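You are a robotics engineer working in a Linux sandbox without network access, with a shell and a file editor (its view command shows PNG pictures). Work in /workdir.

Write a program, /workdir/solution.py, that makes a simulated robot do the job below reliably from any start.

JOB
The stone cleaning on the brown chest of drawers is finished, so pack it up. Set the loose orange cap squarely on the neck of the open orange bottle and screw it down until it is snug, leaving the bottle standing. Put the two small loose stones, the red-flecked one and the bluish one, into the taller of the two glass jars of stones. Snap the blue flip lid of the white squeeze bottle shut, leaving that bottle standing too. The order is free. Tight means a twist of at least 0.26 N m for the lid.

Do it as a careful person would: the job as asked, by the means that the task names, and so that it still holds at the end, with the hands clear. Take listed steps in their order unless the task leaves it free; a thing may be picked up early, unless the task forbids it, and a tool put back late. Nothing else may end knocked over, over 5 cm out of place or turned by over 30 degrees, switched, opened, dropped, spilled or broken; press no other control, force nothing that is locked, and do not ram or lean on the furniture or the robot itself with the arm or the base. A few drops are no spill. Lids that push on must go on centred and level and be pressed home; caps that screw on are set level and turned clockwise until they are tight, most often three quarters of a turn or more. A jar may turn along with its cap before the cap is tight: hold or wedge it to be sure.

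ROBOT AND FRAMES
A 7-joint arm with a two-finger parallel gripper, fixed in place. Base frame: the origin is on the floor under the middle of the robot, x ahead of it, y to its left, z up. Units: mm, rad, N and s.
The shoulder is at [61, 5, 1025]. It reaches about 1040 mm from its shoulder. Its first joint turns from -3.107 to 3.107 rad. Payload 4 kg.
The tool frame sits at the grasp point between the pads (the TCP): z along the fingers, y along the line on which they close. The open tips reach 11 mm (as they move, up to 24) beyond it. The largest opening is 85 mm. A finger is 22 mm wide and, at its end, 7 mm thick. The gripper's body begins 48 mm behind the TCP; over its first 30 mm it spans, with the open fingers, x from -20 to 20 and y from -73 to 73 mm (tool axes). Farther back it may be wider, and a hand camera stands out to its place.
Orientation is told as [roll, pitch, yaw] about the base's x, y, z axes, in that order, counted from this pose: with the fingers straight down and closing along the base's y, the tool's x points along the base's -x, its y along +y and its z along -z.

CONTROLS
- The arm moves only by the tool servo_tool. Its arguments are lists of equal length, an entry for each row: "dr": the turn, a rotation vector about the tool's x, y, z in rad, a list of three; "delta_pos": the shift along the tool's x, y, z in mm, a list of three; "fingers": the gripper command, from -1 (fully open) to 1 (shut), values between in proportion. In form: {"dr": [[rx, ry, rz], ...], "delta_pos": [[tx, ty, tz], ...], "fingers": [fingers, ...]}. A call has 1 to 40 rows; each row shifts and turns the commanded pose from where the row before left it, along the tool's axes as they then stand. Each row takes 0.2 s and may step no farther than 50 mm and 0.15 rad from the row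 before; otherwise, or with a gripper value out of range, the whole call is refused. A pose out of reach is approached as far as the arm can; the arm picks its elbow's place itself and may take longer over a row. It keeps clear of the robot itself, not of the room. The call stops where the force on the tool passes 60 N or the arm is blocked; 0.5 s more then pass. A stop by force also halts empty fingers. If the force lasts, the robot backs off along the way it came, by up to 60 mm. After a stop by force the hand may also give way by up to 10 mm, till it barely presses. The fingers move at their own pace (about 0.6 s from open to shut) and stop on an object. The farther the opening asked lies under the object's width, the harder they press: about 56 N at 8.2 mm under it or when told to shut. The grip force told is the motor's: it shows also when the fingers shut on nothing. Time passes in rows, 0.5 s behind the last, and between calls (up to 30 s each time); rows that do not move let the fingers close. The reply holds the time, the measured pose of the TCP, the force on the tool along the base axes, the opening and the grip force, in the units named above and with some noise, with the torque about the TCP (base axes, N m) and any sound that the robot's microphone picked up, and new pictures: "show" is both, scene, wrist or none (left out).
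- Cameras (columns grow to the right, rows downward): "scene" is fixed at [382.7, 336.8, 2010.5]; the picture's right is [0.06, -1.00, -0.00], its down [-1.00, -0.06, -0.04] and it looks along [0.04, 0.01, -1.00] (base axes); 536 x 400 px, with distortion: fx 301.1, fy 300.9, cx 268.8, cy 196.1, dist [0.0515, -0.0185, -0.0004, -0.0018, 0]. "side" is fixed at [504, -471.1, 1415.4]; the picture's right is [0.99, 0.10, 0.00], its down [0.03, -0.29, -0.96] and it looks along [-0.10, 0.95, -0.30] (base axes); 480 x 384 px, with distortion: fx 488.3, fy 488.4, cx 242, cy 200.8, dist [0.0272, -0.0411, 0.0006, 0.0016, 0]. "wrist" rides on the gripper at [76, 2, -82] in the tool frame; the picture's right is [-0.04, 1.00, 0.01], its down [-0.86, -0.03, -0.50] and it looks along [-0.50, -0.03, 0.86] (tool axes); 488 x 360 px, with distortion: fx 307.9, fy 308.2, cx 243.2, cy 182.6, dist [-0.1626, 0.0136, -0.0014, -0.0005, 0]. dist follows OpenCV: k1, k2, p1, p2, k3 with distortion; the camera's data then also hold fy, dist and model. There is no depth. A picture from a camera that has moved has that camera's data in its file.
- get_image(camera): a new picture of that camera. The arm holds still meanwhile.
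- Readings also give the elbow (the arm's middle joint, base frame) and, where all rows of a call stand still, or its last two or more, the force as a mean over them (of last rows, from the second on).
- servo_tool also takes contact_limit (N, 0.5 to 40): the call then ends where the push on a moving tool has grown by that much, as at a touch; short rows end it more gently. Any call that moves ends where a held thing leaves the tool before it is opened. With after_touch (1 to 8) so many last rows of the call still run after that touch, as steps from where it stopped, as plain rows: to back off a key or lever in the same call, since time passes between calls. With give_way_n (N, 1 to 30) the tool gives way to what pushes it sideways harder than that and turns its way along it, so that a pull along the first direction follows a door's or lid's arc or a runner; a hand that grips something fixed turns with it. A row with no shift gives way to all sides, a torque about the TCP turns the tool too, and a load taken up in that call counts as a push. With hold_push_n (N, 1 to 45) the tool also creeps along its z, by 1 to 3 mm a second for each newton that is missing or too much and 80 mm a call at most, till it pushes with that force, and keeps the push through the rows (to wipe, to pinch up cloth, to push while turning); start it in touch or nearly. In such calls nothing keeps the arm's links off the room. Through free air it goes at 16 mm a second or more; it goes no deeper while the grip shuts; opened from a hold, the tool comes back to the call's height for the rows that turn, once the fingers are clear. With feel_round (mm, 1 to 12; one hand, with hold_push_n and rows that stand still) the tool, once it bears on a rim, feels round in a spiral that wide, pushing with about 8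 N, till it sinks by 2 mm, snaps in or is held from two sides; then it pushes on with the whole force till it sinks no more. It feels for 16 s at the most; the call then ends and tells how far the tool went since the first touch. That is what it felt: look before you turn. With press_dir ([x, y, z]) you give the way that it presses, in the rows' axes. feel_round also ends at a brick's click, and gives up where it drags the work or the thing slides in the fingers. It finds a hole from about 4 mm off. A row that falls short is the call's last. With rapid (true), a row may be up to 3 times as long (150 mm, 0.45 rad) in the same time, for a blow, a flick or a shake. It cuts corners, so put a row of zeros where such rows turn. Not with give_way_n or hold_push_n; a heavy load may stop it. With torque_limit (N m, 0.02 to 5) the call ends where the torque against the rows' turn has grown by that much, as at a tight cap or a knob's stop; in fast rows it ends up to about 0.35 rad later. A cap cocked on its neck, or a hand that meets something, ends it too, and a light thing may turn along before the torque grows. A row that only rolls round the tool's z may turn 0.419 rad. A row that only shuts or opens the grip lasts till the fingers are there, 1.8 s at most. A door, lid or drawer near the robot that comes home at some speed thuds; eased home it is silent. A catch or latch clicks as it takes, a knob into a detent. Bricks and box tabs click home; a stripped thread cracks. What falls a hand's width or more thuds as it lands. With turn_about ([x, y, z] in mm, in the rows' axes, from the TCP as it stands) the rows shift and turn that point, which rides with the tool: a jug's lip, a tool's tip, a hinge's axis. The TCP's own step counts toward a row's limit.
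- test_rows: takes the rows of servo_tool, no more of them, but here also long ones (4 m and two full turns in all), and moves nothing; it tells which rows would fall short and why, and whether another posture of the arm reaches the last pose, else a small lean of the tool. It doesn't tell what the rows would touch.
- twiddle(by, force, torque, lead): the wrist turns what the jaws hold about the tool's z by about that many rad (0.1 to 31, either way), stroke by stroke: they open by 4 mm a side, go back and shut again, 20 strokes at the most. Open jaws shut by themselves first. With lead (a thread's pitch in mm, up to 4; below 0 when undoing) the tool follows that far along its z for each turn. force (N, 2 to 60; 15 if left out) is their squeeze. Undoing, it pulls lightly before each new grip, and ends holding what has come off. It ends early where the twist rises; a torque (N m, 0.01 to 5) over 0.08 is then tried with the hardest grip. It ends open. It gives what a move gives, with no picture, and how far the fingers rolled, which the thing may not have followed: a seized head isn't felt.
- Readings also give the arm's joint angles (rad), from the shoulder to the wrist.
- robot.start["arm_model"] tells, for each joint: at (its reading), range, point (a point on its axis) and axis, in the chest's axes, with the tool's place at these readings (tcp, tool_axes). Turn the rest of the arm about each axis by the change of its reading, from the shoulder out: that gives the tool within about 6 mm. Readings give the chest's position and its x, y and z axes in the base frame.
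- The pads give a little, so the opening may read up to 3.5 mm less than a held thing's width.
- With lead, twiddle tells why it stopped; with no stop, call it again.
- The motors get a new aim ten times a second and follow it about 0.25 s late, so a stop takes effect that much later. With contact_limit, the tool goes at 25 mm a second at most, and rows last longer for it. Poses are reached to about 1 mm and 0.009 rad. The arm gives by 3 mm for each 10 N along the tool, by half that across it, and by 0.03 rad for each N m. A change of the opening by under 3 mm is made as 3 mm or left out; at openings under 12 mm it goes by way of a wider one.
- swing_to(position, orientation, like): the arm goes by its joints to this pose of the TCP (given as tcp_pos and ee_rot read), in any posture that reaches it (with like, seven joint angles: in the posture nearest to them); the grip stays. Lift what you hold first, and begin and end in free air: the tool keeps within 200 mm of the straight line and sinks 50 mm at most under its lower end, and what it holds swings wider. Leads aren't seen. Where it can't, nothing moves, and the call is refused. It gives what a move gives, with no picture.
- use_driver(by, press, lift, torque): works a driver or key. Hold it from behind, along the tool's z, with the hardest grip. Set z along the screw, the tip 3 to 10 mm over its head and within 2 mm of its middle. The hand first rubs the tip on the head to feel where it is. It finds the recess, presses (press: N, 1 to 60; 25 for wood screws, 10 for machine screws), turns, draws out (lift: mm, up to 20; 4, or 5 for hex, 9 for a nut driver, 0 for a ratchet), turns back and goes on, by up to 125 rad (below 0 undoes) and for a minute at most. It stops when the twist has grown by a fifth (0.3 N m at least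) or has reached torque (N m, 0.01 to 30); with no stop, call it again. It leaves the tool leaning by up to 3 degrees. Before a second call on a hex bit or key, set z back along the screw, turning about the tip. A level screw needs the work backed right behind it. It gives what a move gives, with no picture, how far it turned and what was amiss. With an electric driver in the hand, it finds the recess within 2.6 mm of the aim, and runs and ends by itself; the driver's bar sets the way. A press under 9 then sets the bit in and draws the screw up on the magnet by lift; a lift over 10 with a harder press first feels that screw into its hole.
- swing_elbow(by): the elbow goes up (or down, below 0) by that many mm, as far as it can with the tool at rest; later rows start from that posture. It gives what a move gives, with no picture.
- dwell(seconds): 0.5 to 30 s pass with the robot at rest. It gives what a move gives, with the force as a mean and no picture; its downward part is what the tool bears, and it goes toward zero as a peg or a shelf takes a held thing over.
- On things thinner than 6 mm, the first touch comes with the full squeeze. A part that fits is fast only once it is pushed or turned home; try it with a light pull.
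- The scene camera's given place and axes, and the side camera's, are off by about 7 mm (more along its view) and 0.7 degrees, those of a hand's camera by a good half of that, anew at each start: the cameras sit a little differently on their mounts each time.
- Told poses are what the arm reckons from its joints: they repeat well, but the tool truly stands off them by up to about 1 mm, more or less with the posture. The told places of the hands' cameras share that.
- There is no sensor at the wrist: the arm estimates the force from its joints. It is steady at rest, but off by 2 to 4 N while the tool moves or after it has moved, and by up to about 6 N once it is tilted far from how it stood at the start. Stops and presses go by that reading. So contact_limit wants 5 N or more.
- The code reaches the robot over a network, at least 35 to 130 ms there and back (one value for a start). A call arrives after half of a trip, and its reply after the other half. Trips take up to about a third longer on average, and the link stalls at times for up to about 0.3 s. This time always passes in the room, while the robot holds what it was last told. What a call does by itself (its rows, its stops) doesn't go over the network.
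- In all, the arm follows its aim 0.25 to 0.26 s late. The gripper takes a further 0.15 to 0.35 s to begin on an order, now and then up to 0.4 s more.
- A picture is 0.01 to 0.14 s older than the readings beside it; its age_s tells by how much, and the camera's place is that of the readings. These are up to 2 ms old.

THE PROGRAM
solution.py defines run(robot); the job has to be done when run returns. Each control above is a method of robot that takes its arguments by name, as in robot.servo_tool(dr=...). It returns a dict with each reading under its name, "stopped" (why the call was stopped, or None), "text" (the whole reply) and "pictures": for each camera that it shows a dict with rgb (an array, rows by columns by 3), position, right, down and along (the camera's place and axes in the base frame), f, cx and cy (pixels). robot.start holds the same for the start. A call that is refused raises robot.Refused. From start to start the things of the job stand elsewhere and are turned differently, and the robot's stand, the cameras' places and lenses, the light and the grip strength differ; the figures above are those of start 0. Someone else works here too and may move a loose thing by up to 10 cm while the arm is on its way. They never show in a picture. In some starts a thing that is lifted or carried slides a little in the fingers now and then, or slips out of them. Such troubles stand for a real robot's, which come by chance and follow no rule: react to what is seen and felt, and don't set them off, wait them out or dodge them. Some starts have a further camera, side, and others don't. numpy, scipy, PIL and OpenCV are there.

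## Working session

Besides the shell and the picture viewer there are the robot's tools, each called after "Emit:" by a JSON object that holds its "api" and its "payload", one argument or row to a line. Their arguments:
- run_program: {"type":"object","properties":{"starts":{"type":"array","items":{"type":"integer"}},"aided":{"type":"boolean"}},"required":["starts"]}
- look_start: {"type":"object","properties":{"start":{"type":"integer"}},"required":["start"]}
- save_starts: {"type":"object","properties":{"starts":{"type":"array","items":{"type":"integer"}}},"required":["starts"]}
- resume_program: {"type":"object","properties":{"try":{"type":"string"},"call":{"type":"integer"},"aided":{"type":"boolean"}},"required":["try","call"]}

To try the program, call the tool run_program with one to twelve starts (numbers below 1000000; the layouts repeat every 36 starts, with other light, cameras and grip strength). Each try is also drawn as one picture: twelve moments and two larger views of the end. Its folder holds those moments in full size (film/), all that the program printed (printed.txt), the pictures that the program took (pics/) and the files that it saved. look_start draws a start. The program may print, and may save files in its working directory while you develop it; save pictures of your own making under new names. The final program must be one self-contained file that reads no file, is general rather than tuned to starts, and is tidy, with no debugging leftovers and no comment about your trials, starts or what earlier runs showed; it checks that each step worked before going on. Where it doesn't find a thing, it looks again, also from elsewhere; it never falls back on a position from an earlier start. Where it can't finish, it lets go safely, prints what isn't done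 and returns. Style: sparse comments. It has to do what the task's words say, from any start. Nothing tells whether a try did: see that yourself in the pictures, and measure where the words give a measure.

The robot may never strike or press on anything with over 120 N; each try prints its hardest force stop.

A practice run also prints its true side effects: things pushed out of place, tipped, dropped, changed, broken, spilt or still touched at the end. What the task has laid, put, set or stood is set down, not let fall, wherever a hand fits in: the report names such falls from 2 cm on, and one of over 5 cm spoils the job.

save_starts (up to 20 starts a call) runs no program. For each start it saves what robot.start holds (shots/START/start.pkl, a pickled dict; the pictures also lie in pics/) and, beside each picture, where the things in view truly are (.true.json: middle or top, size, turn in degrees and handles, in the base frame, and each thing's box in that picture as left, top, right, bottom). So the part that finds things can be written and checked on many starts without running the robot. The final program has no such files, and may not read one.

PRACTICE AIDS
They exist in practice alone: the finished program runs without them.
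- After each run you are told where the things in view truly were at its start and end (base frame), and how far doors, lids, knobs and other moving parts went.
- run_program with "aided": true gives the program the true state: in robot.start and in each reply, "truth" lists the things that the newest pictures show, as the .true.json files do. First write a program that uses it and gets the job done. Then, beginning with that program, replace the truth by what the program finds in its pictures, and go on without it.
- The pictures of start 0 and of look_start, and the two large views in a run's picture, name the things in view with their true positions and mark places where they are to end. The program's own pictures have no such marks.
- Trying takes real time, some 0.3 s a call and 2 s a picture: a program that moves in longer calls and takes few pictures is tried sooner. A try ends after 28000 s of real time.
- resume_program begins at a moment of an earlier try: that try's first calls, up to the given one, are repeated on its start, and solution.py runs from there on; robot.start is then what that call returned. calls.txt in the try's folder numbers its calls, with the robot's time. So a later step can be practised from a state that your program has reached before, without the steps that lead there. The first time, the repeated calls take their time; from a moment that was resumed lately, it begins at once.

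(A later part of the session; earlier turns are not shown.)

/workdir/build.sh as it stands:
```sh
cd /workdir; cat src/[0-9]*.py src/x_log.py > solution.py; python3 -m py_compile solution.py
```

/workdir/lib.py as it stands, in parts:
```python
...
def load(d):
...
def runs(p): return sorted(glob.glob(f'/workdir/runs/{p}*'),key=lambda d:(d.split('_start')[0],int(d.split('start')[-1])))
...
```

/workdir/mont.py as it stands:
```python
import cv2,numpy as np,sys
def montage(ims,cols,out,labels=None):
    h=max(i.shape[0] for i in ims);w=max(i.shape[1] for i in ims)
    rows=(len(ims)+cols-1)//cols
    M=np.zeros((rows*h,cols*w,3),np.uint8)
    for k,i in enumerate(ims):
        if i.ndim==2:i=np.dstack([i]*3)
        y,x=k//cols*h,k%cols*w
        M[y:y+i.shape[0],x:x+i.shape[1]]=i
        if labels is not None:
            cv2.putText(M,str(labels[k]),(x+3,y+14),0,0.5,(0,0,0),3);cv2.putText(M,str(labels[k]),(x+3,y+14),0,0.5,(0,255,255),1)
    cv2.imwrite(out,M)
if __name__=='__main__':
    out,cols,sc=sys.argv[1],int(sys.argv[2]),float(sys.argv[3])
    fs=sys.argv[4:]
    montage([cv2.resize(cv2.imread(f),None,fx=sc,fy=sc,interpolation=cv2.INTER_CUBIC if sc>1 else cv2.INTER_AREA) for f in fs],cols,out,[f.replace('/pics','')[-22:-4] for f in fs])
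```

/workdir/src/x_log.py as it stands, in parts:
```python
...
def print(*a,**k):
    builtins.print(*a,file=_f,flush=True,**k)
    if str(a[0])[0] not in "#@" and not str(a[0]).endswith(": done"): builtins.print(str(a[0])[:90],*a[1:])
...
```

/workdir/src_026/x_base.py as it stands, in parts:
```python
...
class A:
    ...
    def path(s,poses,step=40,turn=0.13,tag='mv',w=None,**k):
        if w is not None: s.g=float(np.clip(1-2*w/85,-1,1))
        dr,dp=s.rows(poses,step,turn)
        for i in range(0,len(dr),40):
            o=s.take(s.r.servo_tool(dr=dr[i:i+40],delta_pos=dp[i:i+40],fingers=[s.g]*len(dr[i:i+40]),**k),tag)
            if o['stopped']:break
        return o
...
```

Emit:
{"api": "run_program", "payload": {
  "starts": [112,122,125,109]
}}

```text
start 112: the program ran to its end; ended at 887 s after 533 calls; force stops 0; side effects: none; picture: runs/031_start112/film.png
truly, at the start (base frame, mm): cleaner bottle middle [387.0, 639.0, 995.0], turned 158.0 degrees; jasper stone middle [421.0, 458.0, 873.0], turned 108.0 degrees; tall jar middle [534.0, 467.0, 988.0], turned -167.0 degrees; sodalite stone middle [507.0, 573.0, 873.0], turned -5.0 degrees; cream cleanser flip lid middle [454.0, 56.0, 1096.0], turned to 145.3 degrees (shut 0.0, open 150.0); cream cleanser middle [457.0, 99.0, 974.0], turned 176.0 degrees; field stone middle [514.0, 287.0, 971.0], turned 82.0 degrees; baseball glove middle [505.0, -98.0, 947.0], turned 176.0 degrees; field stone middle [512.0, 287.0, 941.0], turned -145.0 degrees; short jar middle [511.0, 288.0, 953.0], turned -166.0 degrees; model car middle [628.0, 87.0, 874.0], turned 176.0 degrees; field stone middle [509.0, 289.0, 911.0], turned 34.0 degrees; field stone middle [511.0, 290.0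, 881.0], turned -140.0 degrees; lid middle [397.0, 293.0, 875.0], turned 173.0 degrees; mounted sketch middle [703.0, 328.0, 1032.0], turned -93.0 degrees; field stone middle [535.0, 469.0, 1031.0], turned -45.0 degrees
truly, at the end (base frame, mm): cleaner bottle middle [392.0, 646.0, 995.0], turned 151.0 degrees; jasper stone middle [568.0, 438.0, 878.0], turned -146.0 degrees; tall jar middle [534.0, 465.0, 988.0], turned -167.0 degrees; sodalite stone middle [493.0, 446.0, 881.0], turned 90.0 degrees; cream cleanser flip lid middle [457.0, 99.0, 1091.0], turned to -0.0 degrees (shut 0.0, open 150.0); cream cleanser middle [457.0, 99.0, 974.0], turned 176.0 degrees; field stone middle [514.0, 287.0, 971.0], turned 82.0 degrees; field stone middle [512.0, 287.0, 941.0], turned -145.0 degrees; short jar middle [511.0, 288.0, 953.0], turned -166.0 degrees; baseball glove middle [505.0, -98.0, 947.0], turned 176.0 degrees; field stone middle [509.0, 289.0, 911.0], turned 34.0 degrees; field stone middle [511.0, 290.0, 881.0], turned -140.0 degrees; model car middle [628.0, 87.0, 874.0], turned 176.0 degrees; mounted sketch middle [703.0, 328.0, 1032.0], turned -93.0 degrees; field stone middle [536.0, 470.0, 1031.0], turned -44.0 degrees; field stone middle [532.0, 463.0, 1001.0], turned -9.0 degrees
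truly, parts that move: cream cleanser flip lid turns from 0 (shut) to 150 (open) degrees: 145.3 at the start, -0 to 145.3 on the way, -0 at the end; corner chest top drawer slides from 0 (shut) to 322 (open) mm: 0 at the start, 0 to 0 on the way, 0 at the end
orange cap: done
red-flecked stone: done
bluish stone: done
flip lid: done

start 122: the program ran to its end; ended at 908 s after 497 calls; force stops 1, the hardest at 60 N; side effects: none; picture: runs/031_start122/film.png
truly, at the start (base frame, mm): cleaner bottle middle [562.0, 262.0, 858.0], turned -111.0 degrees; jasper stone middle [375.0, 260.0, 752.0], turned 127.0 degrees; tall jar middle [479.0, 423.0, 852.0], turned -88.0 degrees; sodalite stone middle [413.0, 306.0, 752.0], turned 121.0 degrees; cream cleanser flip lid middle [863.0, 330.0, 957.0], turned to 132.9 degrees (shut 0.0, open 150.0)
truly, at the end (base frame, mm): cleaner bottle middle [561.0, 264.0, 858.0], turned -113.0 degrees; jasper stone middle [515.0, 400.0, 859.0], turned 71.0 degrees; tall jar middle [479.0, 423.0, 852.0], turned -88.0 degrees; sodalite stone middle [478.0, 425.0, 912.0], turned -155.0 degrees; cream cleanser flip lid middle [827.0, 334.0, 948.0], turned to -0.0 degrees (shut 0.0, open 150.0); cream cleanser middle [827.0, 334.0, 843.0], turned -96.0 degrees; field stone middle [677.0, 351.0, 837.0], turned 105.0 degrees; lid middle [561.0, 264.0, 966.0], turned -76.0 degrees; field stone middle [675.0, 350.0, 811.0], turned -122.0 degrees; short jar middle [675.0, 351.0, 821.0], turned -144.0 degrees; field stone middle [673.0, 351.0, 785.0], turned 56.0 degrees; field stone middle [674.0, 353.0, 759.0], turned -117.0 degrees; baseball glove middle [1000.0, 370.0, 812.0], turned -96.0 degrees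; model car middle [845.0, 482.0, 757.0], turned -96.0 degrees; mounted sketch middle [584.0, 540.0, 886.0], turned -13.0 degrees; field stone middle [476.0, 425.0, 889.0], turned 34.0 degrees
truly, parts that move: cream cleanser flip lid turns from 0 (shut) to 150 (open) degrees: 132.9 at the start, -0 to 132.9 on the way, -0 at the end; corner chest top drawer slides from 0 (shut) to 280 (open) mm: 0 at the start, 0 to 0 on the way, 0 at the end; piano key c eight slides from 0 (shut) to 9 (open) mm: -0 at the start, -0 to -0 on the way, -0 at the end; piano key a sharp seven slides from 0 (shut) to 9 (open) mm: -0 at the start, -0 to -0 on the way, -0 at the end
orange cap: the cap did not go over the neck
flip lid: the blue lid is no longer where it was seen
orange cap: done
red-flecked stone: done
bluish stone: done
flip lid: done

start 125: the program ran to its end; ended at 478 s after 239 calls; force stops 0; side effects: none; picture: runs/031_start125/film.png
truly, at the start (base frame, mm): cleaner bottle middle [272.0, -502.0, 892.0], turned 107.0 degrees; jasper stone middle [260.0, -413.0, 783.0], turned -144.0 degrees; tall jar middle [418.0, -416.0, 886.0], turned 171.0 degrees; sodalite stone middle [261.0, -143.0, 783.0], turned -60.0 degrees; cream cleanser flip lid middle [351.0, -792.0, 994.0], turned to 110.0 degrees (shut 0.0, open 150.0)
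truly, at the end (base frame, mm): cleaner bottle middle [272.0, -501.0, 892.0], turned 107.0 degrees; jasper stone middle [421.0, -375.0, 788.0], turned -21.0 degrees; tall jar middle [418.0, -416.0, 886.0], turned 171.0 degrees; sodalite stone middle [414.0, -405.0, 948.0], turned 36.0 degrees; cream cleanser flip lid middle [353.0, -762.0, 980.0], turned to -0.0 degrees (shut 0.0, open 150.0); cream cleanser middle [353.0, -762.0, 874.0], turned 177.0 degrees; lid middle [272.0, -501.0, 1003.0], turned -140.0 degrees; field stone middle [418.0, -572.0, 871.0], turned 19.0 degrees; field stone middle [417.0, -570.0, 844.0], turned 152.0 degrees; short jar middle [418.0, -569.0, 855.0], turned 131.0 degrees; field stone middle [418.0, -567.0, 817.0], turned -29.0 degrees; baseball glove middle [398.0, -938.0, 847.0], turned 177.0 degrees; field stone middle [419.0, -569.0, 790.0], turned 157.0 degrees; mounted sketch middle [559.0, -555.0, 919.0], turned -88.0 degrees; model car middle [506.0, -772.0, 788.0], turned 177.0 degrees; field stone middle [420.0, -415.0, 925.0], turned -67.0 degrees
truly, parts that move: cream cleanser flip lid turns from 0 (shut) to 150 (open) degrees: 110 at the start, -0 to 110 on the way, -0 at the end; corner chest top drawer slides from 0 (shut) to 289 (open) mm: 0 at the start, 0 to 0 on the way, 0 at the end; piano key c eight slides from 0 (shut) to 10 (open) mm: -0 at the start, -0 to -0 on the way, -0 at the end; piano key b seven slides from 0 (shut) to 10 (open) mm: -0 at the start, -0 to -0 on the way, -0 at the end; piano key a sharp seven slides from 0 (shut) to 10 (open) mm: -0 at the start, -0 to -0 on the way, -0 at the end; piano key a seven slides from 0 (shut) to 10 (open) mm: -0 at the start, -0 to -0 on the way, -0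 at the end; piano key g sharp seven slides from 0 (shut) to 10 (open) mm: -0 at the start, -0 to -0 on the way, -0 at the end; piano key g seven slides from 0 (shut) to 10 (open) mm: -0 at the start, -0 to -0 on the way, -0 at the end
orange cap: done
red-flecked stone: done
bluish stone: done
flip lid: done

start 109: the program ran to its end; ended at 446 s after 251 calls; force stops 0; side effects: none; picture: runs/031_start109/film.png
truly, at the start (base frame, mm): cleaner bottle middle [545.0, 261.0, 871.0], turned -147.0 degrees; jasper stone middle [394.0, 250.0, 764.0], turned -73.0 degrees; tall jar middle [504.0, 397.0, 864.0], turned -75.0 degrees; sodalite stone middle [333.0, 268.0, 763.0], turned -21.0 degrees; cream cleanser flip lid middle [880.0, 339.0, 953.0], turned to 125.2 degrees (shut 0.0, open 150.0); field stone middle [502.0, 398.0, 902.0], turned 47.0 degrees; field stone middle [508.0, 396.0, 876.0], turned 82.0 degrees; field stone middle [503.0, 400.0, 850.0], turned -5.0 degrees; field stone middle [506.0, 393.0, 823.0], turned -67.0 degrees; wooden urn middle [253.0, 340.0, 841.0], turned -93.0 degrees; sock rabbit middle [284.0, 455.0, 870.0], turned -38.0 degrees; field stone middle [505.0, 397.0, 797.0], turned -79.0 degrees
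truly, at the end (base frame, mm): cleaner bottle middle [547.0, 257.0, 871.0], turned -147.0 degrees; jasper stone middle [498.0, 358.0, 768.0], turned 153.0 degrees; tall jar middle [504.0, 397.0, 864.0], turned -75.0 degrees; sodalite stone middle [488.0, 396.0, 927.0], turned 85.0 degrees; cream cleanser flip lid middle [848.0, 341.0, 943.0], turned to -0.0 degrees (shut 0.0, open 150.0); cream cleanser middle [849.0, 341.0, 846.0], turned -93.0 degrees; field stone middle [769.0, 446.0, 850.0], turned 153.0 degrees; field stone middle [768.0, 445.0, 823.0], turned -73.0 degrees; short jar middle [767.0, 445.0, 834.0], turned -95.0 degrees; lid middle [547.0, 257.0, 979.0], turned -46.0 degrees; field stone middle [766.0, 443.0, 797.0], turned 105.0 degrees; field stone middle [766.0, 445.0, 770.0], turned -69.0 degrees; baseball glove middle [1021.0, 385.0, 824.0], turned -93.0 degrees; model car middle [858.0, 492.0, 765.0], turned -93.0 degrees; field stone middle [501.0, 398.0, 902.0], turned 46.0 degrees; field stone middle [507.0, 396.0, 876.0], turned 82.0 degrees
truly, parts that move: cream cleanser flip lid turns from 0 (shut) to 150 (open) degrees: 125.2 at the start, -0 to 125.2 on the way, -0 at the end; corner chest top drawer slides from 0 (shut) to 283 (open) mm: 0 at the start, 0 to 0 on the way, 0 at the end; piano key c eight slides from 0 (shut) to 9 (open) mm: -0 at the start, -0 to -0 on the way, -0 at the end; piano key b seven slides from 0 (shut) to 9 (open) mm: -0 at the start, -0 to -0 on the way, -0 at the end
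orange cap: done
red-flecked stone: done
bluish stone: done
flip lid: done
```

View /workdir/runs/031_start112/film.png

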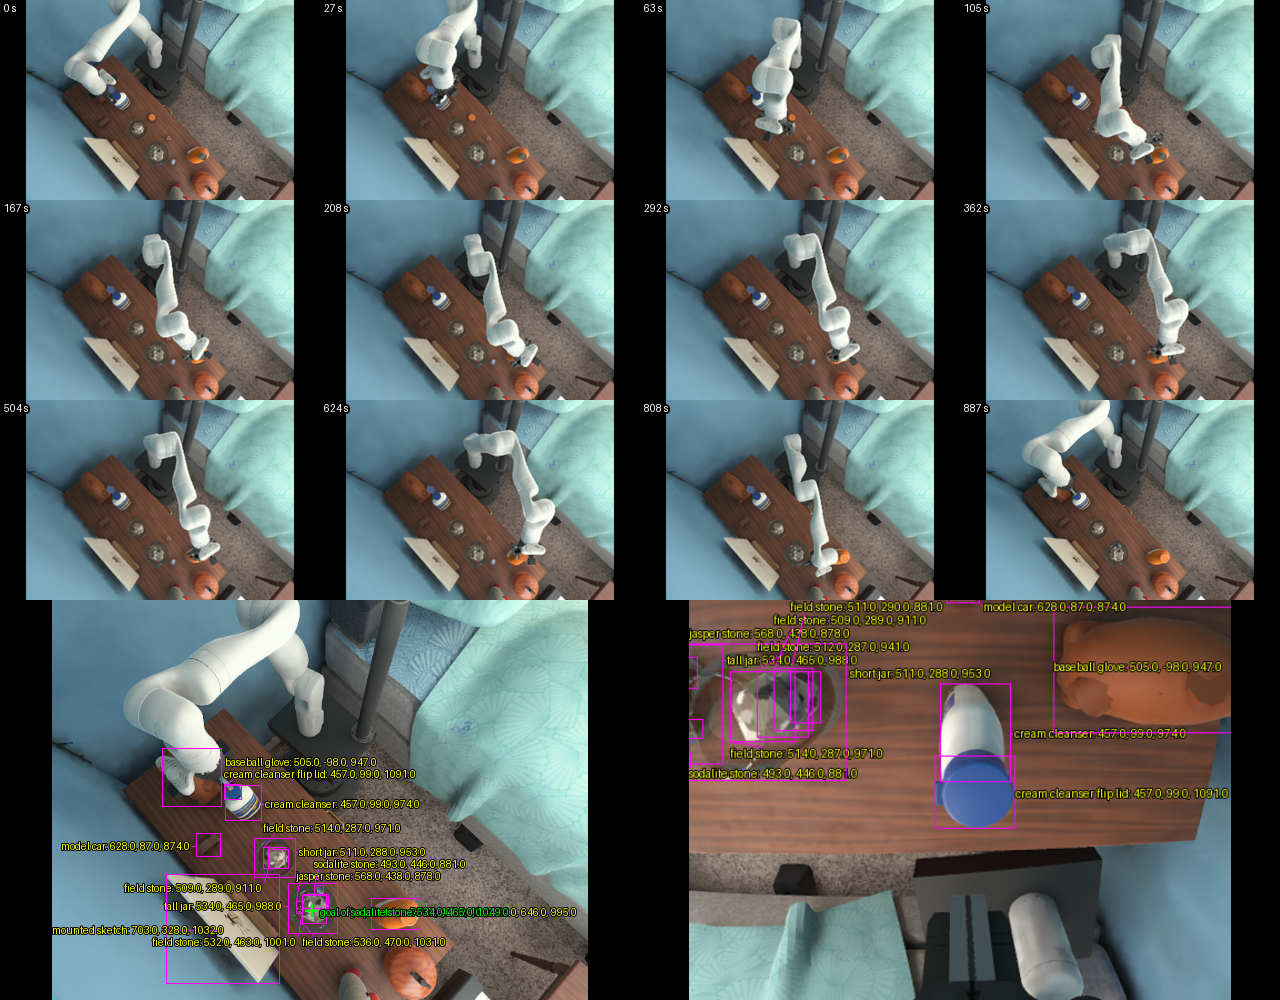

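```bash
cd /workdir; ls runs/031_start112; head -5 runs/031_start112/calls.txt; ls runs/031_start112/pics | wc -l; sed -n 100,130p runs/031_start112/calls.txt
```

```text
calls.txt
film
film.png
pics
printed.txt
solution.py
1 1.5 s servo_tool
2 5.9 s swing_to
3 9.0 s servo_tool
4 9.7 s servo_tool
5 13.8 s servo_tool
128
100 201.7 s servo_tool
101 203.6 s servo_tool
102 204.4 s servo_tool
103 205.1 s servo_tool
104 205.9 s servo_tool
105 207.7 s servo_tool
106 208.4 s servo_tool
107 209.2 s servo_tool
108 209.9 s servo_tool
109 212.0 s servo_tool
110 212.7 s servo_tool
111 213.4 s servo_tool
112 214.2 s servo_tool
113 216.2 s servo_tool
114 216.9 s servo_tool
115 217.7 s servo_tool
116 218.4 s servo_tool
117 220.6 s servo_tool
118 221.3 s servo_tool
119 222.1 s servo_tool
120 222.8 s servo_tool
121 224.7 s servo_tool
122 225.4 s servo_tool
123 226.2 s servo_tool
124 226.9 s servo_tool
125 228.9 s servo_tool
126 229.6 s servo_tool
127 230.4 s servo_tool
128 231.1 s servo_tool
129 233.3 s servo_tool
130 234.0 s servo_tool
```

```bash
cd /workdir && cp solution.py clean_031.py && sh build.sh && cat src/x_log.py && cat out.sh
```

```text
import pickle, builtins
_f=open('out.txt','w')
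def print(*a,**k):
    builtins.print(*a,file=_f,flush=True,**k)
    if str(a[0])[0] not in "#@" and not str(a[0]).endswith(": done"): builtins.print(str(a[0])[:90],*a[1:])
np.set_printoptions(precision=2,suppress=True,linewidth=200)
LOG=[]; TRUTH={}; TAG=['']
class Spy:
    def __init__(s,r):
        s._r=r; s.start=r.start; s.Refused=r.Refused; s._note('start',{},r.start)
    def _note(s,n,k,o):
        LOG.append((n,TAG[0],k,o))
        for t in o.get('truth') or []: TRUTH[t['name']]=t
    def __getattr__(s,n):
        def f(**k):
            o=getattr(s._r,n)(**k); s._note(n,k,o); return o
        return f
_run=run
def run(robot):
    try: _run(Spy(robot))
    except Exception:
        import traceback; print(traceback.format_exc()); builtins.print('EXCEPTION')
    finally: pickle.dump(LOG,open('log.pkl','wb'))
TN={RED_STONE:'jasper stone',BLUE_STONE:'sodalite stone',CAP:'lid',BOTTLE:'cleaner bottle',JAR:'tall jar',LID:'cream cleanser flip lid'}
def dev(f):
    def g(*a):
        if TRUTH:
            try: f(*a)
            except KeyError as e: print('dev?',e)
    return g
def _c(n): return np.array(TRUTH[TN[n]]['centre'])
@dev
def dev_scene(j):
    s=j.scene
    print('@ z',j.top.z-TRUTH['tall jar']['foot_top_z'][0],j.top.half.round(),{n[:3]:int(norm((p[:3]-_c(n))[:2])) for n,p in [*s.small.items(),(BOTTLE,s.mouth),(LID,s.lid)]+[(JAR,p) for p in s.jars[:1]] if p is not None})
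@dev
def dev_err(n,p): print('@ err',n[:8],p[:2]-_c(n)[:2])
@dev
def dev_held(j,n,foot):
    j.robot.get_image(camera='wrist'); t=TRUTH[TN[n]]
    print('@ held',(_c(n)-j.arm.position)@j.arm.axes-foot,t['tilt'],j.arm.width)
@dev
def dev_jar(j,n):
    a=_c(n); o=j.robot.get_image(camera='wrist'); t=TRUTH['tall jar']; rim=at_height(t['centre'],t['foot_top_z'][1]-.268*t['size'][2]); R=rot(UP*np.radians(t['yaw']+122))
    F=[f for f in o['truth'] if f['name']=='field stone' and norm((f['centre']-rim)[:2])<50]
    print('@ JAR k%.2f'%(t['size'][2]/225),((a-rim)@R).round(),'to',[((_c(k)-rim)@R).round() for k in (RED_STONE,BLUE_STONE) if k==n or k in j.done],'stack',[(*((f['centre']-rim)@R).round().astype(int).tolist()[:2],f['tilt']) for f in sorted(F,key=lambda f:-f['centre'][2])])
B0=[]
def dev_turn(j,total):
    B0.append(TRUTH['cleaner bottle']['yaw']); a=j.arm
    j.robot.get_image(camera='wrist'); b=TRUTH['cleaner bottle']; d=np.degrees(wrap(np.radians(B0[0]-b['yaw']))); m=-a.moment@a.axes[:,2]
    print('%d:%d%s'%(np.degrees(total),m*100,'/%d'%d if abs(d)>.5 else ''),end=' ')
    return abs(d)>14 or m>.8
@dev
def dev_bottle(j):
    j.robot.get_image(camera='wrist'); b=TRUTH['cleaner bottle']; c=TRUTH['lid']
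    print('@ bottle',b['centre'],b['yaw'],b['tilt'],'cap',c['centre'],c['yaw'],c['tilt'])
@dev
def dev_lid(j):
    j.robot.get_image(camera='wrist'); b=TRUTH['cream cleanser']
    print('@ lid',TRUTH[TN[LID]]['now'],b['centre'],b['yaw'],b['tilt'])
TW=[]
def dev_twist(s,twist,push):
    a=s.arm
    if push: TW.append('%d:%d(%d)'%(a.force[2],100*a.moment_about(s.cap())[2],norm(s.side_push()-np.mean(s.biases,0))))
    else: print('# tw',*TW,'=',twist,'crept %.1f'%s.crept(),'lag %d'%(rotvec(a.axes@a.aim[1].T)[2]*1000)); TW.clear()
LAGS=[]
def dev_lag(g): LAGS.append(round(np.degrees(g)))
# out.sh [run prefix] : compact out.txt of the last batch
cd /workdir; p=${1:-$(ls runs | tail -1 | cut -c1-3)}; for d in runs/$p*; do echo "== $d"; sed 's/array//g; s/np.float[0-9]*//g; s/  */ /g; s/\.0\b//g; s/, /,/g; s/\[ /[/g; s/ \]/]/g; s/\(\.[0-9][0-9]\)[0-9]*/\1/g' $d/out.txt | tr -d "'()" | cut -c1-220; done
```

Emit:
{"api": "run_program", "payload": {
  "starts": [112,122],
  "aided": true
}}

```text
start 112: the program ran to its end; ended at 2319 s after 1321 calls; force stops 0; side effects: none; picture: runs/032_start112/film.png
truly, at the start (base frame, mm): cleaner bottle middle [387.0, 639.0, 995.0], turned 158.0 degrees; jasper stone middle [421.0, 458.0, 873.0], turned 108.0 degrees; tall jar middle [534.0, 467.0, 988.0], turned -167.0 degrees; sodalite stone middle [507.0, 573.0, 873.0], turned -5.0 degrees; cream cleanser flip lid middle [454.0, 56.0, 1096.0], turned to 145.3 degrees (shut 0.0, open 150.0); cream cleanser middle [457.0, 99.0, 974.0], turned 176.0 degrees; field stone middle [514.0, 287.0, 971.0], turned 82.0 degrees; baseball glove middle [505.0, -98.0, 947.0], turned 176.0 degrees; field stone middle [512.0, 287.0, 941.0], turned -145.0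 degrees; short jar middle [511.0, 288.0, 953.0], turned -166.0 degrees; model car middle [628.0, 87.0, 874.0], turned 176.0 degrees; field stone middle [509.0, 289.0, 911.0], turned 34.0 degrees; field stone middle [511.0, 290.0, 881.0], turned -140.0 degrees; lid middle [397.0, 293.0, 875.0], turned 173.0 degrees; mounted sketch middle [703.0, 328.0, 1032.0], turned -93.0 degrees; field stone middle [535.0, 469.0, 1031.0], turned -45.0 degrees
truly, at the end (base frame, mm): cleaner bottle middle [387.0, 639.0, 995.0], turned 158.0 degrees; jasper stone middle [563.0, 501.0, 880.0], turned 143.0 degrees; tall jar middle [533.0, 467.0, 988.0], turned -167.0 degrees; sodalite stone middle [494.0, 443.0, 878.0], turned -43.0 degrees; cream cleanser flip lid middle [457.0, 99.0, 1091.0], turned to -0.0 degrees (shut 0.0, open 150.0); field stone middle [514.0, 287.0, 971.0], turned 82.0 degrees; field stone middle [533.0, 469.0, 1031.0], turned -45.0 degrees; field stone middle [512.0, 287.0, 941.0], turned -145.0 degrees; short jar middle [511.0, 288.0, 953.0], turned -166.0 degrees; field stone middle [530.0, 462.0, 1001.0], turned -10.0 degrees; cream cleanser middle [457.0, 99.0, 974.0], turned 176.0 degrees; field stone middle [509.0, 289.0, 911.0], turned 34.0 degrees; field stone middle [533.0, 466.0, 971.0], turned -98.0 degrees; lid middle [383.0, 290.0, 875.0], turned 174.0 degrees; field stone middle [528.0, 465.0, 941.0], turned -158.0 degrees; field stone middle [511.0, 290.0, 881.0], turned -140.0 degrees
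truly, parts that move: cream cleanser flip lid turns from 0 (shut) to 150 (open) degrees: 145.3 at the start, 0 to 145.3 on the way, -0 at the end; corner chest top drawer slides from 0 (shut) to 322 (open) mm: 0 at the start, 0 to 0 on the way, 0 at the end
orange cap: the cap did not go over the neck
orange cap: the cap did not go over the neck
orange cap: the cap did not go over the neck
orange cap: the cap did not go over the neck
orange cap: the cap did not go over the neck
orange cap: the cap did not go over the neck
orange cap: NOT done

start 122: the program ran to its end; ended at 512 s after 297 calls; force stops 0; side effects: none; picture: runs/032_start122/film.png
truly, at the start (base frame, mm): cleaner bottle middle [562.0, 262.0, 858.0], turned -111.0 degrees; jasper stone middle [375.0, 260.0, 752.0], turned 127.0 degrees; tall jar middle [479.0, 423.0, 852.0], turned -88.0 degrees; sodalite stone middle [413.0, 306.0, 752.0], turned 121.0 degrees; cream cleanser flip lid middle [863.0, 330.0, 957.0], turned to 132.9 degrees (shut 0.0, open 150.0)
truly, at the end (base frame, mm): cleaner bottle middle [563.0, 264.0, 858.0], turned -112.0 degrees; jasper stone middle [479.0, 420.0, 913.0], turned 44.0 degrees; tall jar middle [479.0, 423.0, 852.0], turned -88.0 degrees; sodalite stone middle [442.0, 429.0, 906.0], turned 61.0 degrees; cream cleanser flip lid middle [827.0, 334.0, 948.0], turned to -0.0 degrees (shut 0.0, open 150.0); cream cleanser middle [827.0, 334.0, 843.0], turned -96.0 degrees; field stone middle [677.0, 351.0, 837.0], turned 105.0 degrees; lid middle [563.0, 264.0, 966.0], turned -72.0 degrees; field stone middle [675.0, 350.0, 811.0], turned -122.0 degrees; short jar middle [675.0, 351.0, 821.0], turned -144.0 degrees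; field stone middle [673.0, 351.0, 785.0], turned 56.0 degrees; field stone middle [674.0, 353.0, 759.0], turned -117.0 degrees; baseball glove middle [1000.0, 370.0, 812.0], turned -96.0 degrees; model car middle [845.0, 482.0, 757.0], turned -96.0 degrees; mounted sketch middle [584.0, 540.0, 886.0], turned -13.0 degrees; field stone middle [477.0, 424.0, 889.0], turned 34.0 degrees
truly, parts that move: cream cleanser flip lid turns from 0 (shut) to 150 (open) degrees: 132.9 at the start, -0 to 132.9 on the way, -0 at the end; piano key c eight slides from 0 (shut) to 9 (open) mm: -0 at the start, -0 to -0 on the way, -0 at the end; corner chest top drawer slides from 0 (shut) to 280 (open) mm: 0 at the start, 0 to 0 on the way, 0 at the end
```

```bash
cd /workdir; sh out.sh 032
```

```text
== runs/032_start112
# [0.31,0.3,0.17,0.15,0.13,0.09]
# [0.67,0.55,0.08]
# [0.75,0.18]
# urn [0.35,0.57,0.33]
# [0.93,0.07]
# [0.61,0.09]
# [0.96,0.07]
@ z 0.25 [540. 219.] {red: 1,blu: 2,ora: 0,fli: 29,tal: 1}
# mouth 0.80
@ err orange b [-0.17 -0.26]
# cap [1.88 -2.7 0. 0.] 0.79
@ err orange c [-0.21 -0.15]
# plan 60.19 0.5 21.17
# give 0
# cap [0.51 -0.46 0. -0.5] 0.79
# offset [0.22 -0.02 0.]
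@ err orange c [0.01 -0.17]
# width 42
# slid 9.25
# mouth close 40 [0.39 0.25] 0.86
orange cap: the cap did not go over the neck
# [0.33,0.28,0.09,0.08,0.06,0]
# [0.73,0.64,0.21]
# [0.7,0.16]
# urn [0.37,0.53,0.19]
# [0.8,0.1]
# [0.49,0.17]
# [0.12,0.09]
@ z 0.25 [540. 219.] {red: 1,blu: 1,ora: 0,fli: 41,tal: 0}
# [0.32,0.3,0.11,0.11,0.1,-0.2]
# [0.63,0.58,0.06]
# [0.82,0.08]
# urn [0.38,0.61,0.36]
# [0.74,0.08]
# [0.78,0.17]
# [0.92,0.11]
@ z 0.25 [540. 219.] {red: 0,blu: 1,ora: 1,fli: 41,tal: 1}
# mouth 0.80
@ err orange b [-0.11 -0.21]
# cap [2.99 -4.15 0. -0.01] 0.78
@ err orange c [-0.62 -0.01]
# plan 60.24 0.5 32.92
# give 0
# cap [0.21 -0.06 0. -0.51] 0.79
# offset [0.02 0.15 0.]
@ err orange c [-0.6 0.15]
# width 42
# slid 8.5
# mouth close 40 [0.08 0.05] 0.87
orange cap: the cap did not go over the neck
# [0.32,0.29,0.13,0,-0,-0.18]
# [0.54,0.44,0.11]
# [0.67,0.1]
# urn [0.34,0.6,0.32]
# [0.92,0.09]
# [0.58,0.13]
# [0.11,0.1]
@ z 0.25 [540. 219.] {red: 0,blu: 1,ora: 1,fli: 29,tal: 1}
# [0.32,0.31,0.14,0.09,0.08,0.03]
# [0.74,0.3,0.09]
# [0.67,0.04]
# urn [0.36,0.55,0.12]
# [0.85,0.11]
# [0.63,0.13]
# [0.91,0.13]
@ z 0.25 [540. 219.] {red: 1,blu: 1,ora: 1,fli: 35,tal: 0}
# mouth 0.80
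@ err orange b [-0.15 -0.14]
# cap [3.89 -3.75 0. -0.14] 0.78
@ err orange c [0.11 -0.28]
# plan 60.36 0.5 32.93
# give 0
# cap [-0.1 -0.45 0. -0.59] 0.79
# offset [-0.23 -0.27 0.]
@ err orange c [-0.12 -0.55]
# width 42
# slid 9
# mouth close 40 [-0.17 0.19] 0.86
orange cap: the cap did not go over the neck
# [0.3,0.26,0.2,0.12,0.09,0.08]
# [0.54,0.48,0.21]
# [0.78,0.09]
# urn [0.43,0.59,0.42]
# [0.95,0.07]
# [0.69,0.12]
# [0.14,0.11]
@ z 0.25 [540. 219.] {red: 0,blu: 1,ora: 0,fli: 35,tal: 2}
# [0.33,0.32,0.16,0.05,-0.01,-0.02]
# [0.6,0.54,0.14]
# [0.68,0.08]
# urn [0.33,0.61,0.37]
# [0.76,0.09]
# [0.68,0.12]
# [0.92,0.12]
@ z 0.25 [540. 219.] {red: 0,blu: 2,ora: 1,fli: 35,tal: 1}
# stone 0.99
@ err red-flec [-0.41 0.08]
# plan 52 -0.32 15.44
# give 0
# offset [0. 0. 0.]
@ err red-flec [-0.41 0.08]
# touch -4.11 False
# width 26.8
# drop -0.98 80.03
# jar 0.26
# rim 8.05 26.8
@ JAR k1.12 [-4. 46. -166.] to [[-4.,46.,-166.]] stack [-1,1,0,1,-6,0,1,-1,0,-3,-6,0,1,-2,0,1,0,0]
# stone 1
@ err bluish s [1.28 0.53]
# plan 52 0.08 0.12
# plan 43 0.08 1.57
# give 0
# offset [0. 0. 0.]
@ err bluish s [1.28 0.53]
# touch -2.89 True
# width 34
# drop -0.95 87.21
# jar 0.26
# rim 10.03 34
@ JAR k1.12 [-11. -45. -168.] to [[-3.,45.,-166.],[-11.,-45.,-168.]] stack [-1,1,0,1,-6,0,1,-1,0,-2,-5,0,1,-2,0,1,0,0]
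# lid [456.79 98.94 1086.25 21.1 -1.64 2.47] 0.89
# flap -1 14
# lid close [-0.15 -0.49] 0.91
# press [0. 0. 0.] [0. 0. 0.] [-0.9 -0.9 0.] click
@ lid -0 [457,99,974] 176 0
# mouth 0.80
@ err orange b [-0.07 -0.15]
# cap [3.61 -3.08 -0. -0.09] 0.77
@ err orange c [0.13 -0.11]
# plan 60.22 0.5 32.92
# give 0
# cap [-0.01 -0.16 0. -0.52] 0.79
# offset [-0.01 -0.1 0.]
@ err orange c [0.11 -0.21]
# width 42
# slid 9.25
# mouth close 40 [0.13 0.09] 0.86
orange cap: the cap did not go over the neck
# [0.34,0.26,0.09,0.07,0.05,0]
# [0.73,0.64,0.2]
# [0.73,0.07]
# urn [0.37,0.51,0.39]
# [0.11,0.04]
# [0.18,0.15]
# [0.12,0.07]
@ z 0.25 [540. 219.] {ora: 0,fli: 3,tal: 0}
# [0.32,0.28,0.11,0.1,0.06,-0.02]
# [0.62,0.57,0.06]
# [0.84,0.08]
# urn [0.35,0.59,0.3]
# [0.07,0.06]
# [0.08,0.07]
# [0.92,0.11]
@ z 0.25 [540. 219.] {ora: 0,fli: 2,tal: 1}
# mouth 0.80
@ err orange b [-0.13 -0.22]
# cap [3.59 -3. -0. -0.09] 0.78
@ err orange c [-0.08 0.05]
# plan 60.25 0.5 32.92
# give 0
# cap [0.04 -0.53 0. -0.47] 0.79
# offset [-0.2 -0.17 0.]
@ err orange c [-0.29 -0.11]
# width 42
# slid 9
# mouth close 40 [0.05 0.2] 0.86
orange cap: the cap did not go over the neck
# [0.3,0.27,0.06,-0,-0.02,-0.2]
# [0.54,0.43,0.13]
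# [0.76,0.1]
# urn [0.35,0.6,0.38]
# [0.09,0.04]
# [0.13,0.1]
# [0.1,0.09]
@ z 0.25 [540. 219.] {ora: 1,fli: 7,tal: 1}
# [0.31,0.28,0.14,0.1,0.1,0.05]
# [0.74,0.28,0.11]
# [0.79,0.04]
# urn [0.36,0.55,0.42]
# [0.1,0.04]
# [0.15,0.12]
# [0.89,0.13]
@ z 0.25 [540. 219.] {ora: 0,fli: 2,tal: 0}
# mouth 0.80
@ err orange b [-0.03 -0.19]
# cap [3.53 -2.96 0. -0.12] 0.78
@ err orange c [0.01 0.72]
# plan 60.28 0.5 32.93
# give 0
# cap [0.24 -0.72 -0. -0.52] 0.79
# offset [-0.05 -0.31 0.]
@ err orange c [-0.04 0.41]
# width 42
# slid 8.5
# mouth close 40 [0.14 0.25] 0.86
orange cap: the cap did not go over the neck
# [0.29,0.23,0.12,0.1,0.09,0.09]
# [0.55,0.49,0.11]
# [0.78,0.05]
# urn [0.44,0.6,0.13]
# [0.07,0.07]
# [0.09,0.08]
# [0.13,0.12]
@ z 0.25 [540. 219.] {ora: 0,fli: 7,tal: 1}
orange cap: NOT done
red-flecked stone: done
bluish stone: done
flip lid: done
== runs/032_start122
# [0.31,0.29,0.18,0.15,0.1,0.08]
# [0.69,0.36,0.17]
# [0.78,0.16]
# urn [0.35,0.7,0.11]
# [0.89,0.1]
# [0.87,0.15]
# [0.89,0.11]
@ z 0.5 [470. 192.] {red: 1,blu: 2,ora: 0,fli: 32,tal: 1}
# mouth 0.88
@ err orange b [-0.79 -0.11]
# cap [0.99 1.81 0. 0.] 0.80
@ err orange c [-1.06 0.06]
# plan 54.96 -0.15 12.42
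# give 0
# cap [0.7 -0.2 -0. -0.37] 0.92
# offset [0.54 -0.15 0.]
@ err orange c [-0.52 -0.09]
# width 36.9
# slid -0.25
# mouth close 20 [0.5 0.02] 0.93
# seat [0.28 1.06] 16.40 15.11
@ bottle [561,262,858] -111 0 cap [561,262,969] -161 0
# tw 48:83 46:11 46:542 = 0.53 crept 1.2 lag 14
# tw 48:-54 48:-171 45:407 = 0.58 crept 1.9 lag 8
# tw 49:44 48:-141 45:502 = None crept 3.2 lag 16
# tw 41:-48 40:-190 39:254 = 0.45 crept 0 lag 7
# lags 0 0 1 2 2 3 -2 -2 -2 0 1 -1 2 -3 0 2 8 -23 -11 -23 -10 -23 -14 -23 -9 1 4.68
@ bottle [563,264,858] -112 0 cap [563,264,966] -72 0
# stone 0.93
@ err red-flec [-1.12 0.11]
# plan 47 0 16.80
# give 0
# offset [0. 0. 0.]
@ err red-flec [-1.12 0.11]
# touch -4.12 True
# width 25.5
# drop -1 31.43
# jar 0.26
# rim 1.74 25.5
@ JAR k0.98 [-1. -2. 10.] to [[-1.,-2.,10.]] stack [-1,2,0,1,-3,0,1,3,0,-3,-4,0,1,-1,0,1,1,0]
# stone 1
@ err bluish s [-1.79 0.47]
# plan 47 0 27.67
# give 0
# offset [0. 0. 0.]
@ err bluish s [-1.79 0.47]
# touch -4.32 True
# width 26.8
# drop -1 31.43
# jar 0.20
# rim 6.24 26.5
@ JAR k0.98 [-27. 26. 3.] to [[-2.,-2.,10.],[-27.,26.,3.]] stack [-1,2,0,1,-3,0,1,3,0,-3,-4,0,1,-1,0,1,1,0]
# lid [826.04 334.13 944.13 19.21 -0.12 2.26] 0.96
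# flap -0.73 14
# lid close [0.62 -0.25] 0.96
# press [-0.8 -0.1 -2.5] [-2.87 -1.42 -33.08] [-5.6 -3.3 28.7] 
# thrust [0.9 0.6 -3.6] [-1.8 -1.4 2.9] click stopped in row 1: the arm was blocked hand on something outside; the commanded pose is now the measured one
@ lid -0 [827,334,843] -96 0
orange cap: done
red-flecked stone: done
bluish stone: done
flip lid: done
```

```bash
cd /workdir && cat t21.py; cat lib.py | head -70
```

```text
from lib import *
import re
np.set_printoptions(precision=2)
def show(d,tag,a=0,b=None):
    L=pickle.load(open('runs/'+d+'/log.pkl','rb'))
    R=[(i,)+l for i,l in enumerate(L) if l[1].startswith(tag) and 'tcp_pos' in l[3]]
    for i,n,t,k,o in R[a:b]:
        txt=[l for l in o['text'].split('\n') if not re.match(r'(time|tcp_pos|ee_rot|ft_force|moment|grip_width|gripper_force|joint angles|elbow|chest|mean force)',l) and l.strip()]
        print(i,n[:5],len(k.get('dr',[])),{a:b for a,b in k.items() if a in('contact_limit','show')},np.array(o['tcp_pos']),np.array(o['ft_force']).round(),np.array(o['joint angles']),o['grip_width'],' '.join(txt)[:260])
if __name__=='__main__':
    show(sys.argv[1],sys.argv[2],int(sys.argv[3]),int(sys.argv[4]) if len(sys.argv)>4 else None)
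import pickle,glob,sys,time,os
for f in sorted(glob.glob('/workdir/src/[0-9]*.py')): exec(compile(open(f).read(),f,'exec'))
from mont import montage
np.set_printoptions(precision=1,suppress=True,linewidth=200)
def load(d):
    L=pickle.load(open(d+'/log.pkl','rb'))
    class R: start=L[0][3]
    arm=Arm(R); V=[]; T={}; S=[]
    for n,tag,k,o in L:
        if 'tcp_pos' in o: arm.read(o)
        for t in o.get('truth') or []: T[t['name']]=t
        for c,p in o['pictures'].items():
            v=View(p); v.width=arm.width; v.tag=tag; v.T=dict(T); v.pose=arm.pose
            if c=='wrist': v.mask_fingers(*arm.pose,arm.width); V.append(v)
            if c=='scene': S.append(v)
    return arm,V,S,T
def runs(p): return sorted(glob.glob(f'/workdir/runs/{p}*'),key=lambda d:(d.split('_start')[0],int(d.split('start')[-1])))
def bgr(v): return v.rgb[...,::-1].copy()
def draw(im,v,P,c=(0,255,0),sc=1,off=(0,0)):
    for p in v.project(np.reshape(P,(-1,3))): cv2.circle(im,tuple(np.round((p-off+.5)*sc-.5).astype(int)),0 if sc<2 else 1,c,-1)
def loadc(d):
    arm,V,S,T=load(d)
    f=d+'/mount.npy'; f='/workdir/cache/'+d.split('/')[-1]+'.npy'; os.makedirs('/workdir/cache',exist_ok=True)
    if not os.path.exists(f):
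        c=Calibration()
        for v in V[1:30]: c.add(v)
        c.solve(); np.save(f,c.mount)
    m=np.load(f)
    for v in V: v.correct(m); v.usable[:]=True; v.mask_fingers(*v.pose,v.width)
    return arm,V,S,T
def prep(d):
    arm,V,S,T=loadc(d); z0=T['tall jar']['foot_top_z'][0]
    top=rough_top(S[0],arm.shoulder)
    top=Top(S[0].on_level(S[0].project(top.grid(10.).reshape(-1,3)),z0),z0,arm.shoulder)
    sv=[v for v in V if v.tag in('first','survey')]
    for v in V: classify(v,top)
    top=exact_top(sv,top,arm.shoulder)
    return arm,V,sv,T,top
def tbox(t,g=0,k=1):
    s=np.array(t['size'])/2*k+g
    return np.array(t['centre'])+box_points([(-a,a) for a in s],30)@rot(UP*np.radians(t['yaw'])).T
def scene(d):
    arm,V,sv,T,top=prep(d); f='cache/S3'+d.split('/')[-1]
    if not os.path.exists(f):
        S=Scene(sv,top); pickle.dump({k:v for k,v in S.__dict__.items() if k!='views'},open(f,'wb'))
    S=Scene.__new__(Scene); S.__dict__=pickle.load(open(f,'rb')); S.views=sv
    j=Job.__new__(Job); j.arm=arm; j.top=top; j.scene=S; j.done=[]; j.first_drop=None
    return j,V,T
def loadt(d):
    arm,V,S,T=loadc(d); z0=T['tall jar']['foot_top_z'][0]
    top=rough_top(S[0],arm.shoulder)
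    return arm,V,T,Top(S[0].on_level(S[0].project(top.grid(10.).reshape(-1,3)),z0),z0,arm.shoulder)
```

```bash
cd /workdir && for d in runs/02[3-9]* runs/030* ; do [ -f $d/out.txt ] && echo "${d:5} $(grep -E '^# (slid|seat|width)' $d/out.txt | head -3 | sed 's/# //; s/\(\.[0-9]\)[0-9]*/\1/g; s/  */ /g' | tr '\n' ' ') $(grep -m1 '^# plan' $d/out.txt | awk '{printf "p%.2f", $4}')"; done
```

```text
023_start12 width 37.4 slid -0.7 seat [0. 0.] 15.5 15.0  p0.00
023_start18 width 36.4 slid -1.2 seat [0. 0.] 16.7 15.0  p0.00
023_start2 width 42.0 slid -0.7 seat [0. 0.] 15.6 15.0  p0.00
023_start40 width 42.0 slid 5.5 seat [ 0.1 -1.0] 19.5 18.7  p0.00
023_start5 width 37.3 slid -0.2 seat [-0.9 -0.5] 16.7 15.5  p0.00
023_start9 width 37.2 slid 3.2 seat [-0.7 -0.7] 15.7 15.5  p0.00
024_start108010 width 36.7 slid 1.7 seat [0. 0.] 17.5 15.0  p0.00
024_start360011 width 38.1 slid -3.0 seat [0. 0.] 19.8 15.0  p0.00
024_start50408 width 37.2 slid 6.2 seat [1.3 1.3] 16.7 13.0  p0.00
024_start720016 width 40.3 slid -1.0 seat [0. 0.] 17.1 15.0  p0.00
024_start7207 width 36.9 slid -0.2 seat [-1.8 -0.4] 16.2 15.5  p0.00
024_start76 width 42.0 slid 0.0 seat [0. 0.] 17.9 15.0  p0.00
024_start900017 width 38.0 slid -0.5 seat [-0.1 1.0] 17.0 16.8  p0.00
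025_start37 width 37.2 slid 1.2 seat [0. 0.] 17.6 15.0  p0.00
025_start39 width 36.9 slid -1.2 seat [0. 0.] 16.9 15.0  p0.00
025_start42 width 37.2 slid 8.2 seat [0. 0.] 18.2 15.0  p0.00
025_start45 width 37.2 slid -1.2 seat [0. 0.] 16.4 15.0  p0.00
025_start51 width 42.5 slid -1.7 seat [0. 0.] 16.5 15.0  p0.00
025_start900017 width 38.0 slid -1.0 seat [0. 0.] 15.6 15.0  p0.00
026_start44 width 37.1 slid -2.5 seat [2.1 0.5] 16.9 15.8  p0.00
026_start49 width 37.2 slid 2.7 seat [0.4 1.0] 16.7 16.0  p0.00
026_start50 width 36.8 slid -0.2 seat [0. 0.] 15.8 15.0  p0.00
026_start51 width 42.5 slid -0.2 seat [0. 0.] 17.7 15.0  p0.00
026_start55 width 41.2 slid -2.5 seat [0.7 0.7] 18.1 17.0  p0.00
026_start78 width 37.1 slid 7.5 seat [0. 0.] 16.4 15.0  p0.00
027_start40 width 42.0 slid 2.7 width 42.0  p0.55
027_start41 width 37.4 slid 2.0 width 37.4  p0.00
027_start46 width 36.8 slid 4.0 width 37.1  p-0.35
030_start1 width 36.7 slid 0.2 seat [0. 0.] 17.5 15.0  p-0.15
030_start18 width 35.9 slid 2.2 seat [-0.6 0.8] 16.6 15.0  p0.00
030_start2 width 42.0 slid -0.5 seat [0. 0.] 16.5 15.0  p0.00
030_start40 width 42.0 slid -1.5 seat [ 0.1 -1.0] 18.5 16.0  p0.55
030_start42 width 37.2 slid 4.5 seat [0. 0.] 21.7 15.0  p0.00
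030_start50 width 36.8 slid 0.0 seat [-1.0 -0.2] 16.5 15.1  p-0.15
030_start55 width 41.2 slid -3.0 seat [0. 0.] 19.2 15.0  p0.00
```

```bash
cd /workdir && cat > t72.py <<'E'
from lib import *
d='runs/032_start112'
L=pickle.load(open(d+'/log.pkl','rb'))
ims=[]
for i,(n,t,k,o) in enumerate(L[:130]):
    if t=='orange cap' and 'tcp_pos' in o and o['grip_width']<50:
        if i<75: print(i,len(k.get('dr',[])),k.get('contact_limit'),o['tcp_pos'],np.round(o['ft_force']),o['grip_width'],bool(o['stopped']))
        if o['pictures']: ims.append(o['pictures']['wrist']['rgb'])
cv2.imwrite('v.png',np.hstack([cv2.resize(i,None,fx=1.5,fy=1.5) for i in ims[:1]+ims[3:4]])[...,::-1])
E
python3 t72.py
```

```text
58 1 None [394.7, 296.9, 893.2] [-0.  1.  0.] 47.1 False
59 2 None [394.7, 297.0, 893.4] [-0.  1.  0.] 42.0 False
60 20 None [395.6, 302.1, 1209.3] [ 0.  1. -1.] 42.0 False
61 28 None [386.9, 634.8, 1214.4] [-1. -1.  0.] 42.0 False
62 0 None [386.6, 632.9, 1216.2] [-0. -2. -0.] 42.0 False
63 5 9 [386.9, 634.6, 1175.8] [-1. -2.  1.] 42.0 False
64 1 None [386.8, 634.5, 1176.3] [-1. -2.  1.] 42.0 False
65 1 9 [386.8, 634.5, 1176.2] [-1. -2.  1.] 42.0 False
66 1 None [386.8, 634.5, 1176.2] [-1. -2.  1.] 42.0 False
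67 1 9 [387.2, 614.5, 1176.3] [-1.  0.  1.] 42.0 False
68 1 None [387.0, 614.7, 1176.3] [-1.  0.  1.] 42.0 False
69 1 9 [386.4, 594.2, 1175.8] [-1. -1.  0.] 42.0 False
70 1 None [386.6, 594.2, 1175.8] [-1. -1.  0.] 42.0 False
71 3 9 [387.1, 633.2, 1176.4] [-2. -1.  2.] 42.0 False
72 5 9 [386.8, 638.0, 1159.5] [-2. -3.  6.] 42.0 False
73 20 6 [386.8, 637.9, 1159.5] [-0. -2.  2.] 42.0 True
74 1 None [387.1, 638.4, 1163.3] [-2. -2.  1.] 42.0 False
```

View /workdir/v.png

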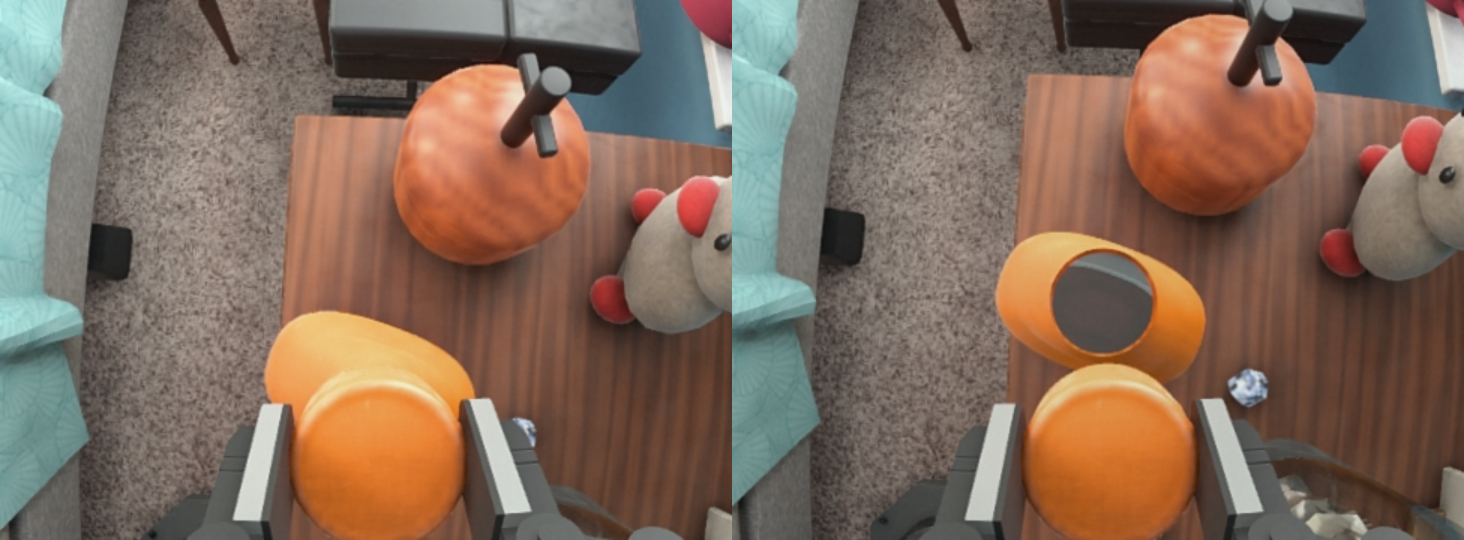

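```bash
cd /workdir && cat > t73.py <<'E'
from lib import *
for d in runs('02')+runs('03'):
    if not os.path.exists(d+'/log.pkl') or d.split('/')[-1]<'023': continue
    L=pickle.load(open(d+'/log.pkl','rb'))
    Z=[];S=[]
    for i,(n,t,k,o) in enumerate(L):
        if t=='orange cap' and k.get('contact_limit')==6 and o['grip_width']>30: Z.append(o['tcp_pos'][2])
        elif Z and o.get('grip_width',0)>48: S.append(Z); Z=[]
    for Z in S[:2]:
        if len(Z)>1: print(d[14:],' '.join('%.1f'%(Z[0]-z) for z in Z[1:]))
E
python3 t73.py
```

```text
023_start5 -0.2 16.6
023_start9 -0.1 15.7
023_start40 19.5
024_start7207 -0.1 0.2 -0.1 -0.1 -0.2 0.1 16.4
024_start50408 0.0 -0.2 -0.3 -0.1 -0.4 -0.3 -0.4 -0.4 16.4
024_start900017 -0.4 16.6
026_start44 0.0 -0.2 -0.1 -0.3 0.0 -0.4 -0.3 -0.3 -0.1 -0.3 16.6
026_start49 0.0 16.7
026_start55 18.1
027_start41 -0.3 16.5
030_start18 16.7
030_start40 18.6
030_start50 -0.1 16.4
032_start112 0.3 0.1 0.2 0.2 0.2 0.3 0.2 0.1 0.4 0.1 0.4 0.1 0.2 0.3 0.1 0.3 0.4 0.3 0.3 0.1 -0.1 0.2 0.2 0.0 0.1 0.1 0.0 0.2
032_start112 0.0 0.0 -0.1 0.0 0.0 0.0 0.0 0.0 -0.2 -0.1 -0.2 -0.3 -0.2 0.0 0.0 -0.1 0.1 -0.1 0.0 -0.1 -0.2 0.0 0.0 0.0 -0.3 0.1 0.0 -0.1
032_start122 0.1 0.0 16.4
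```

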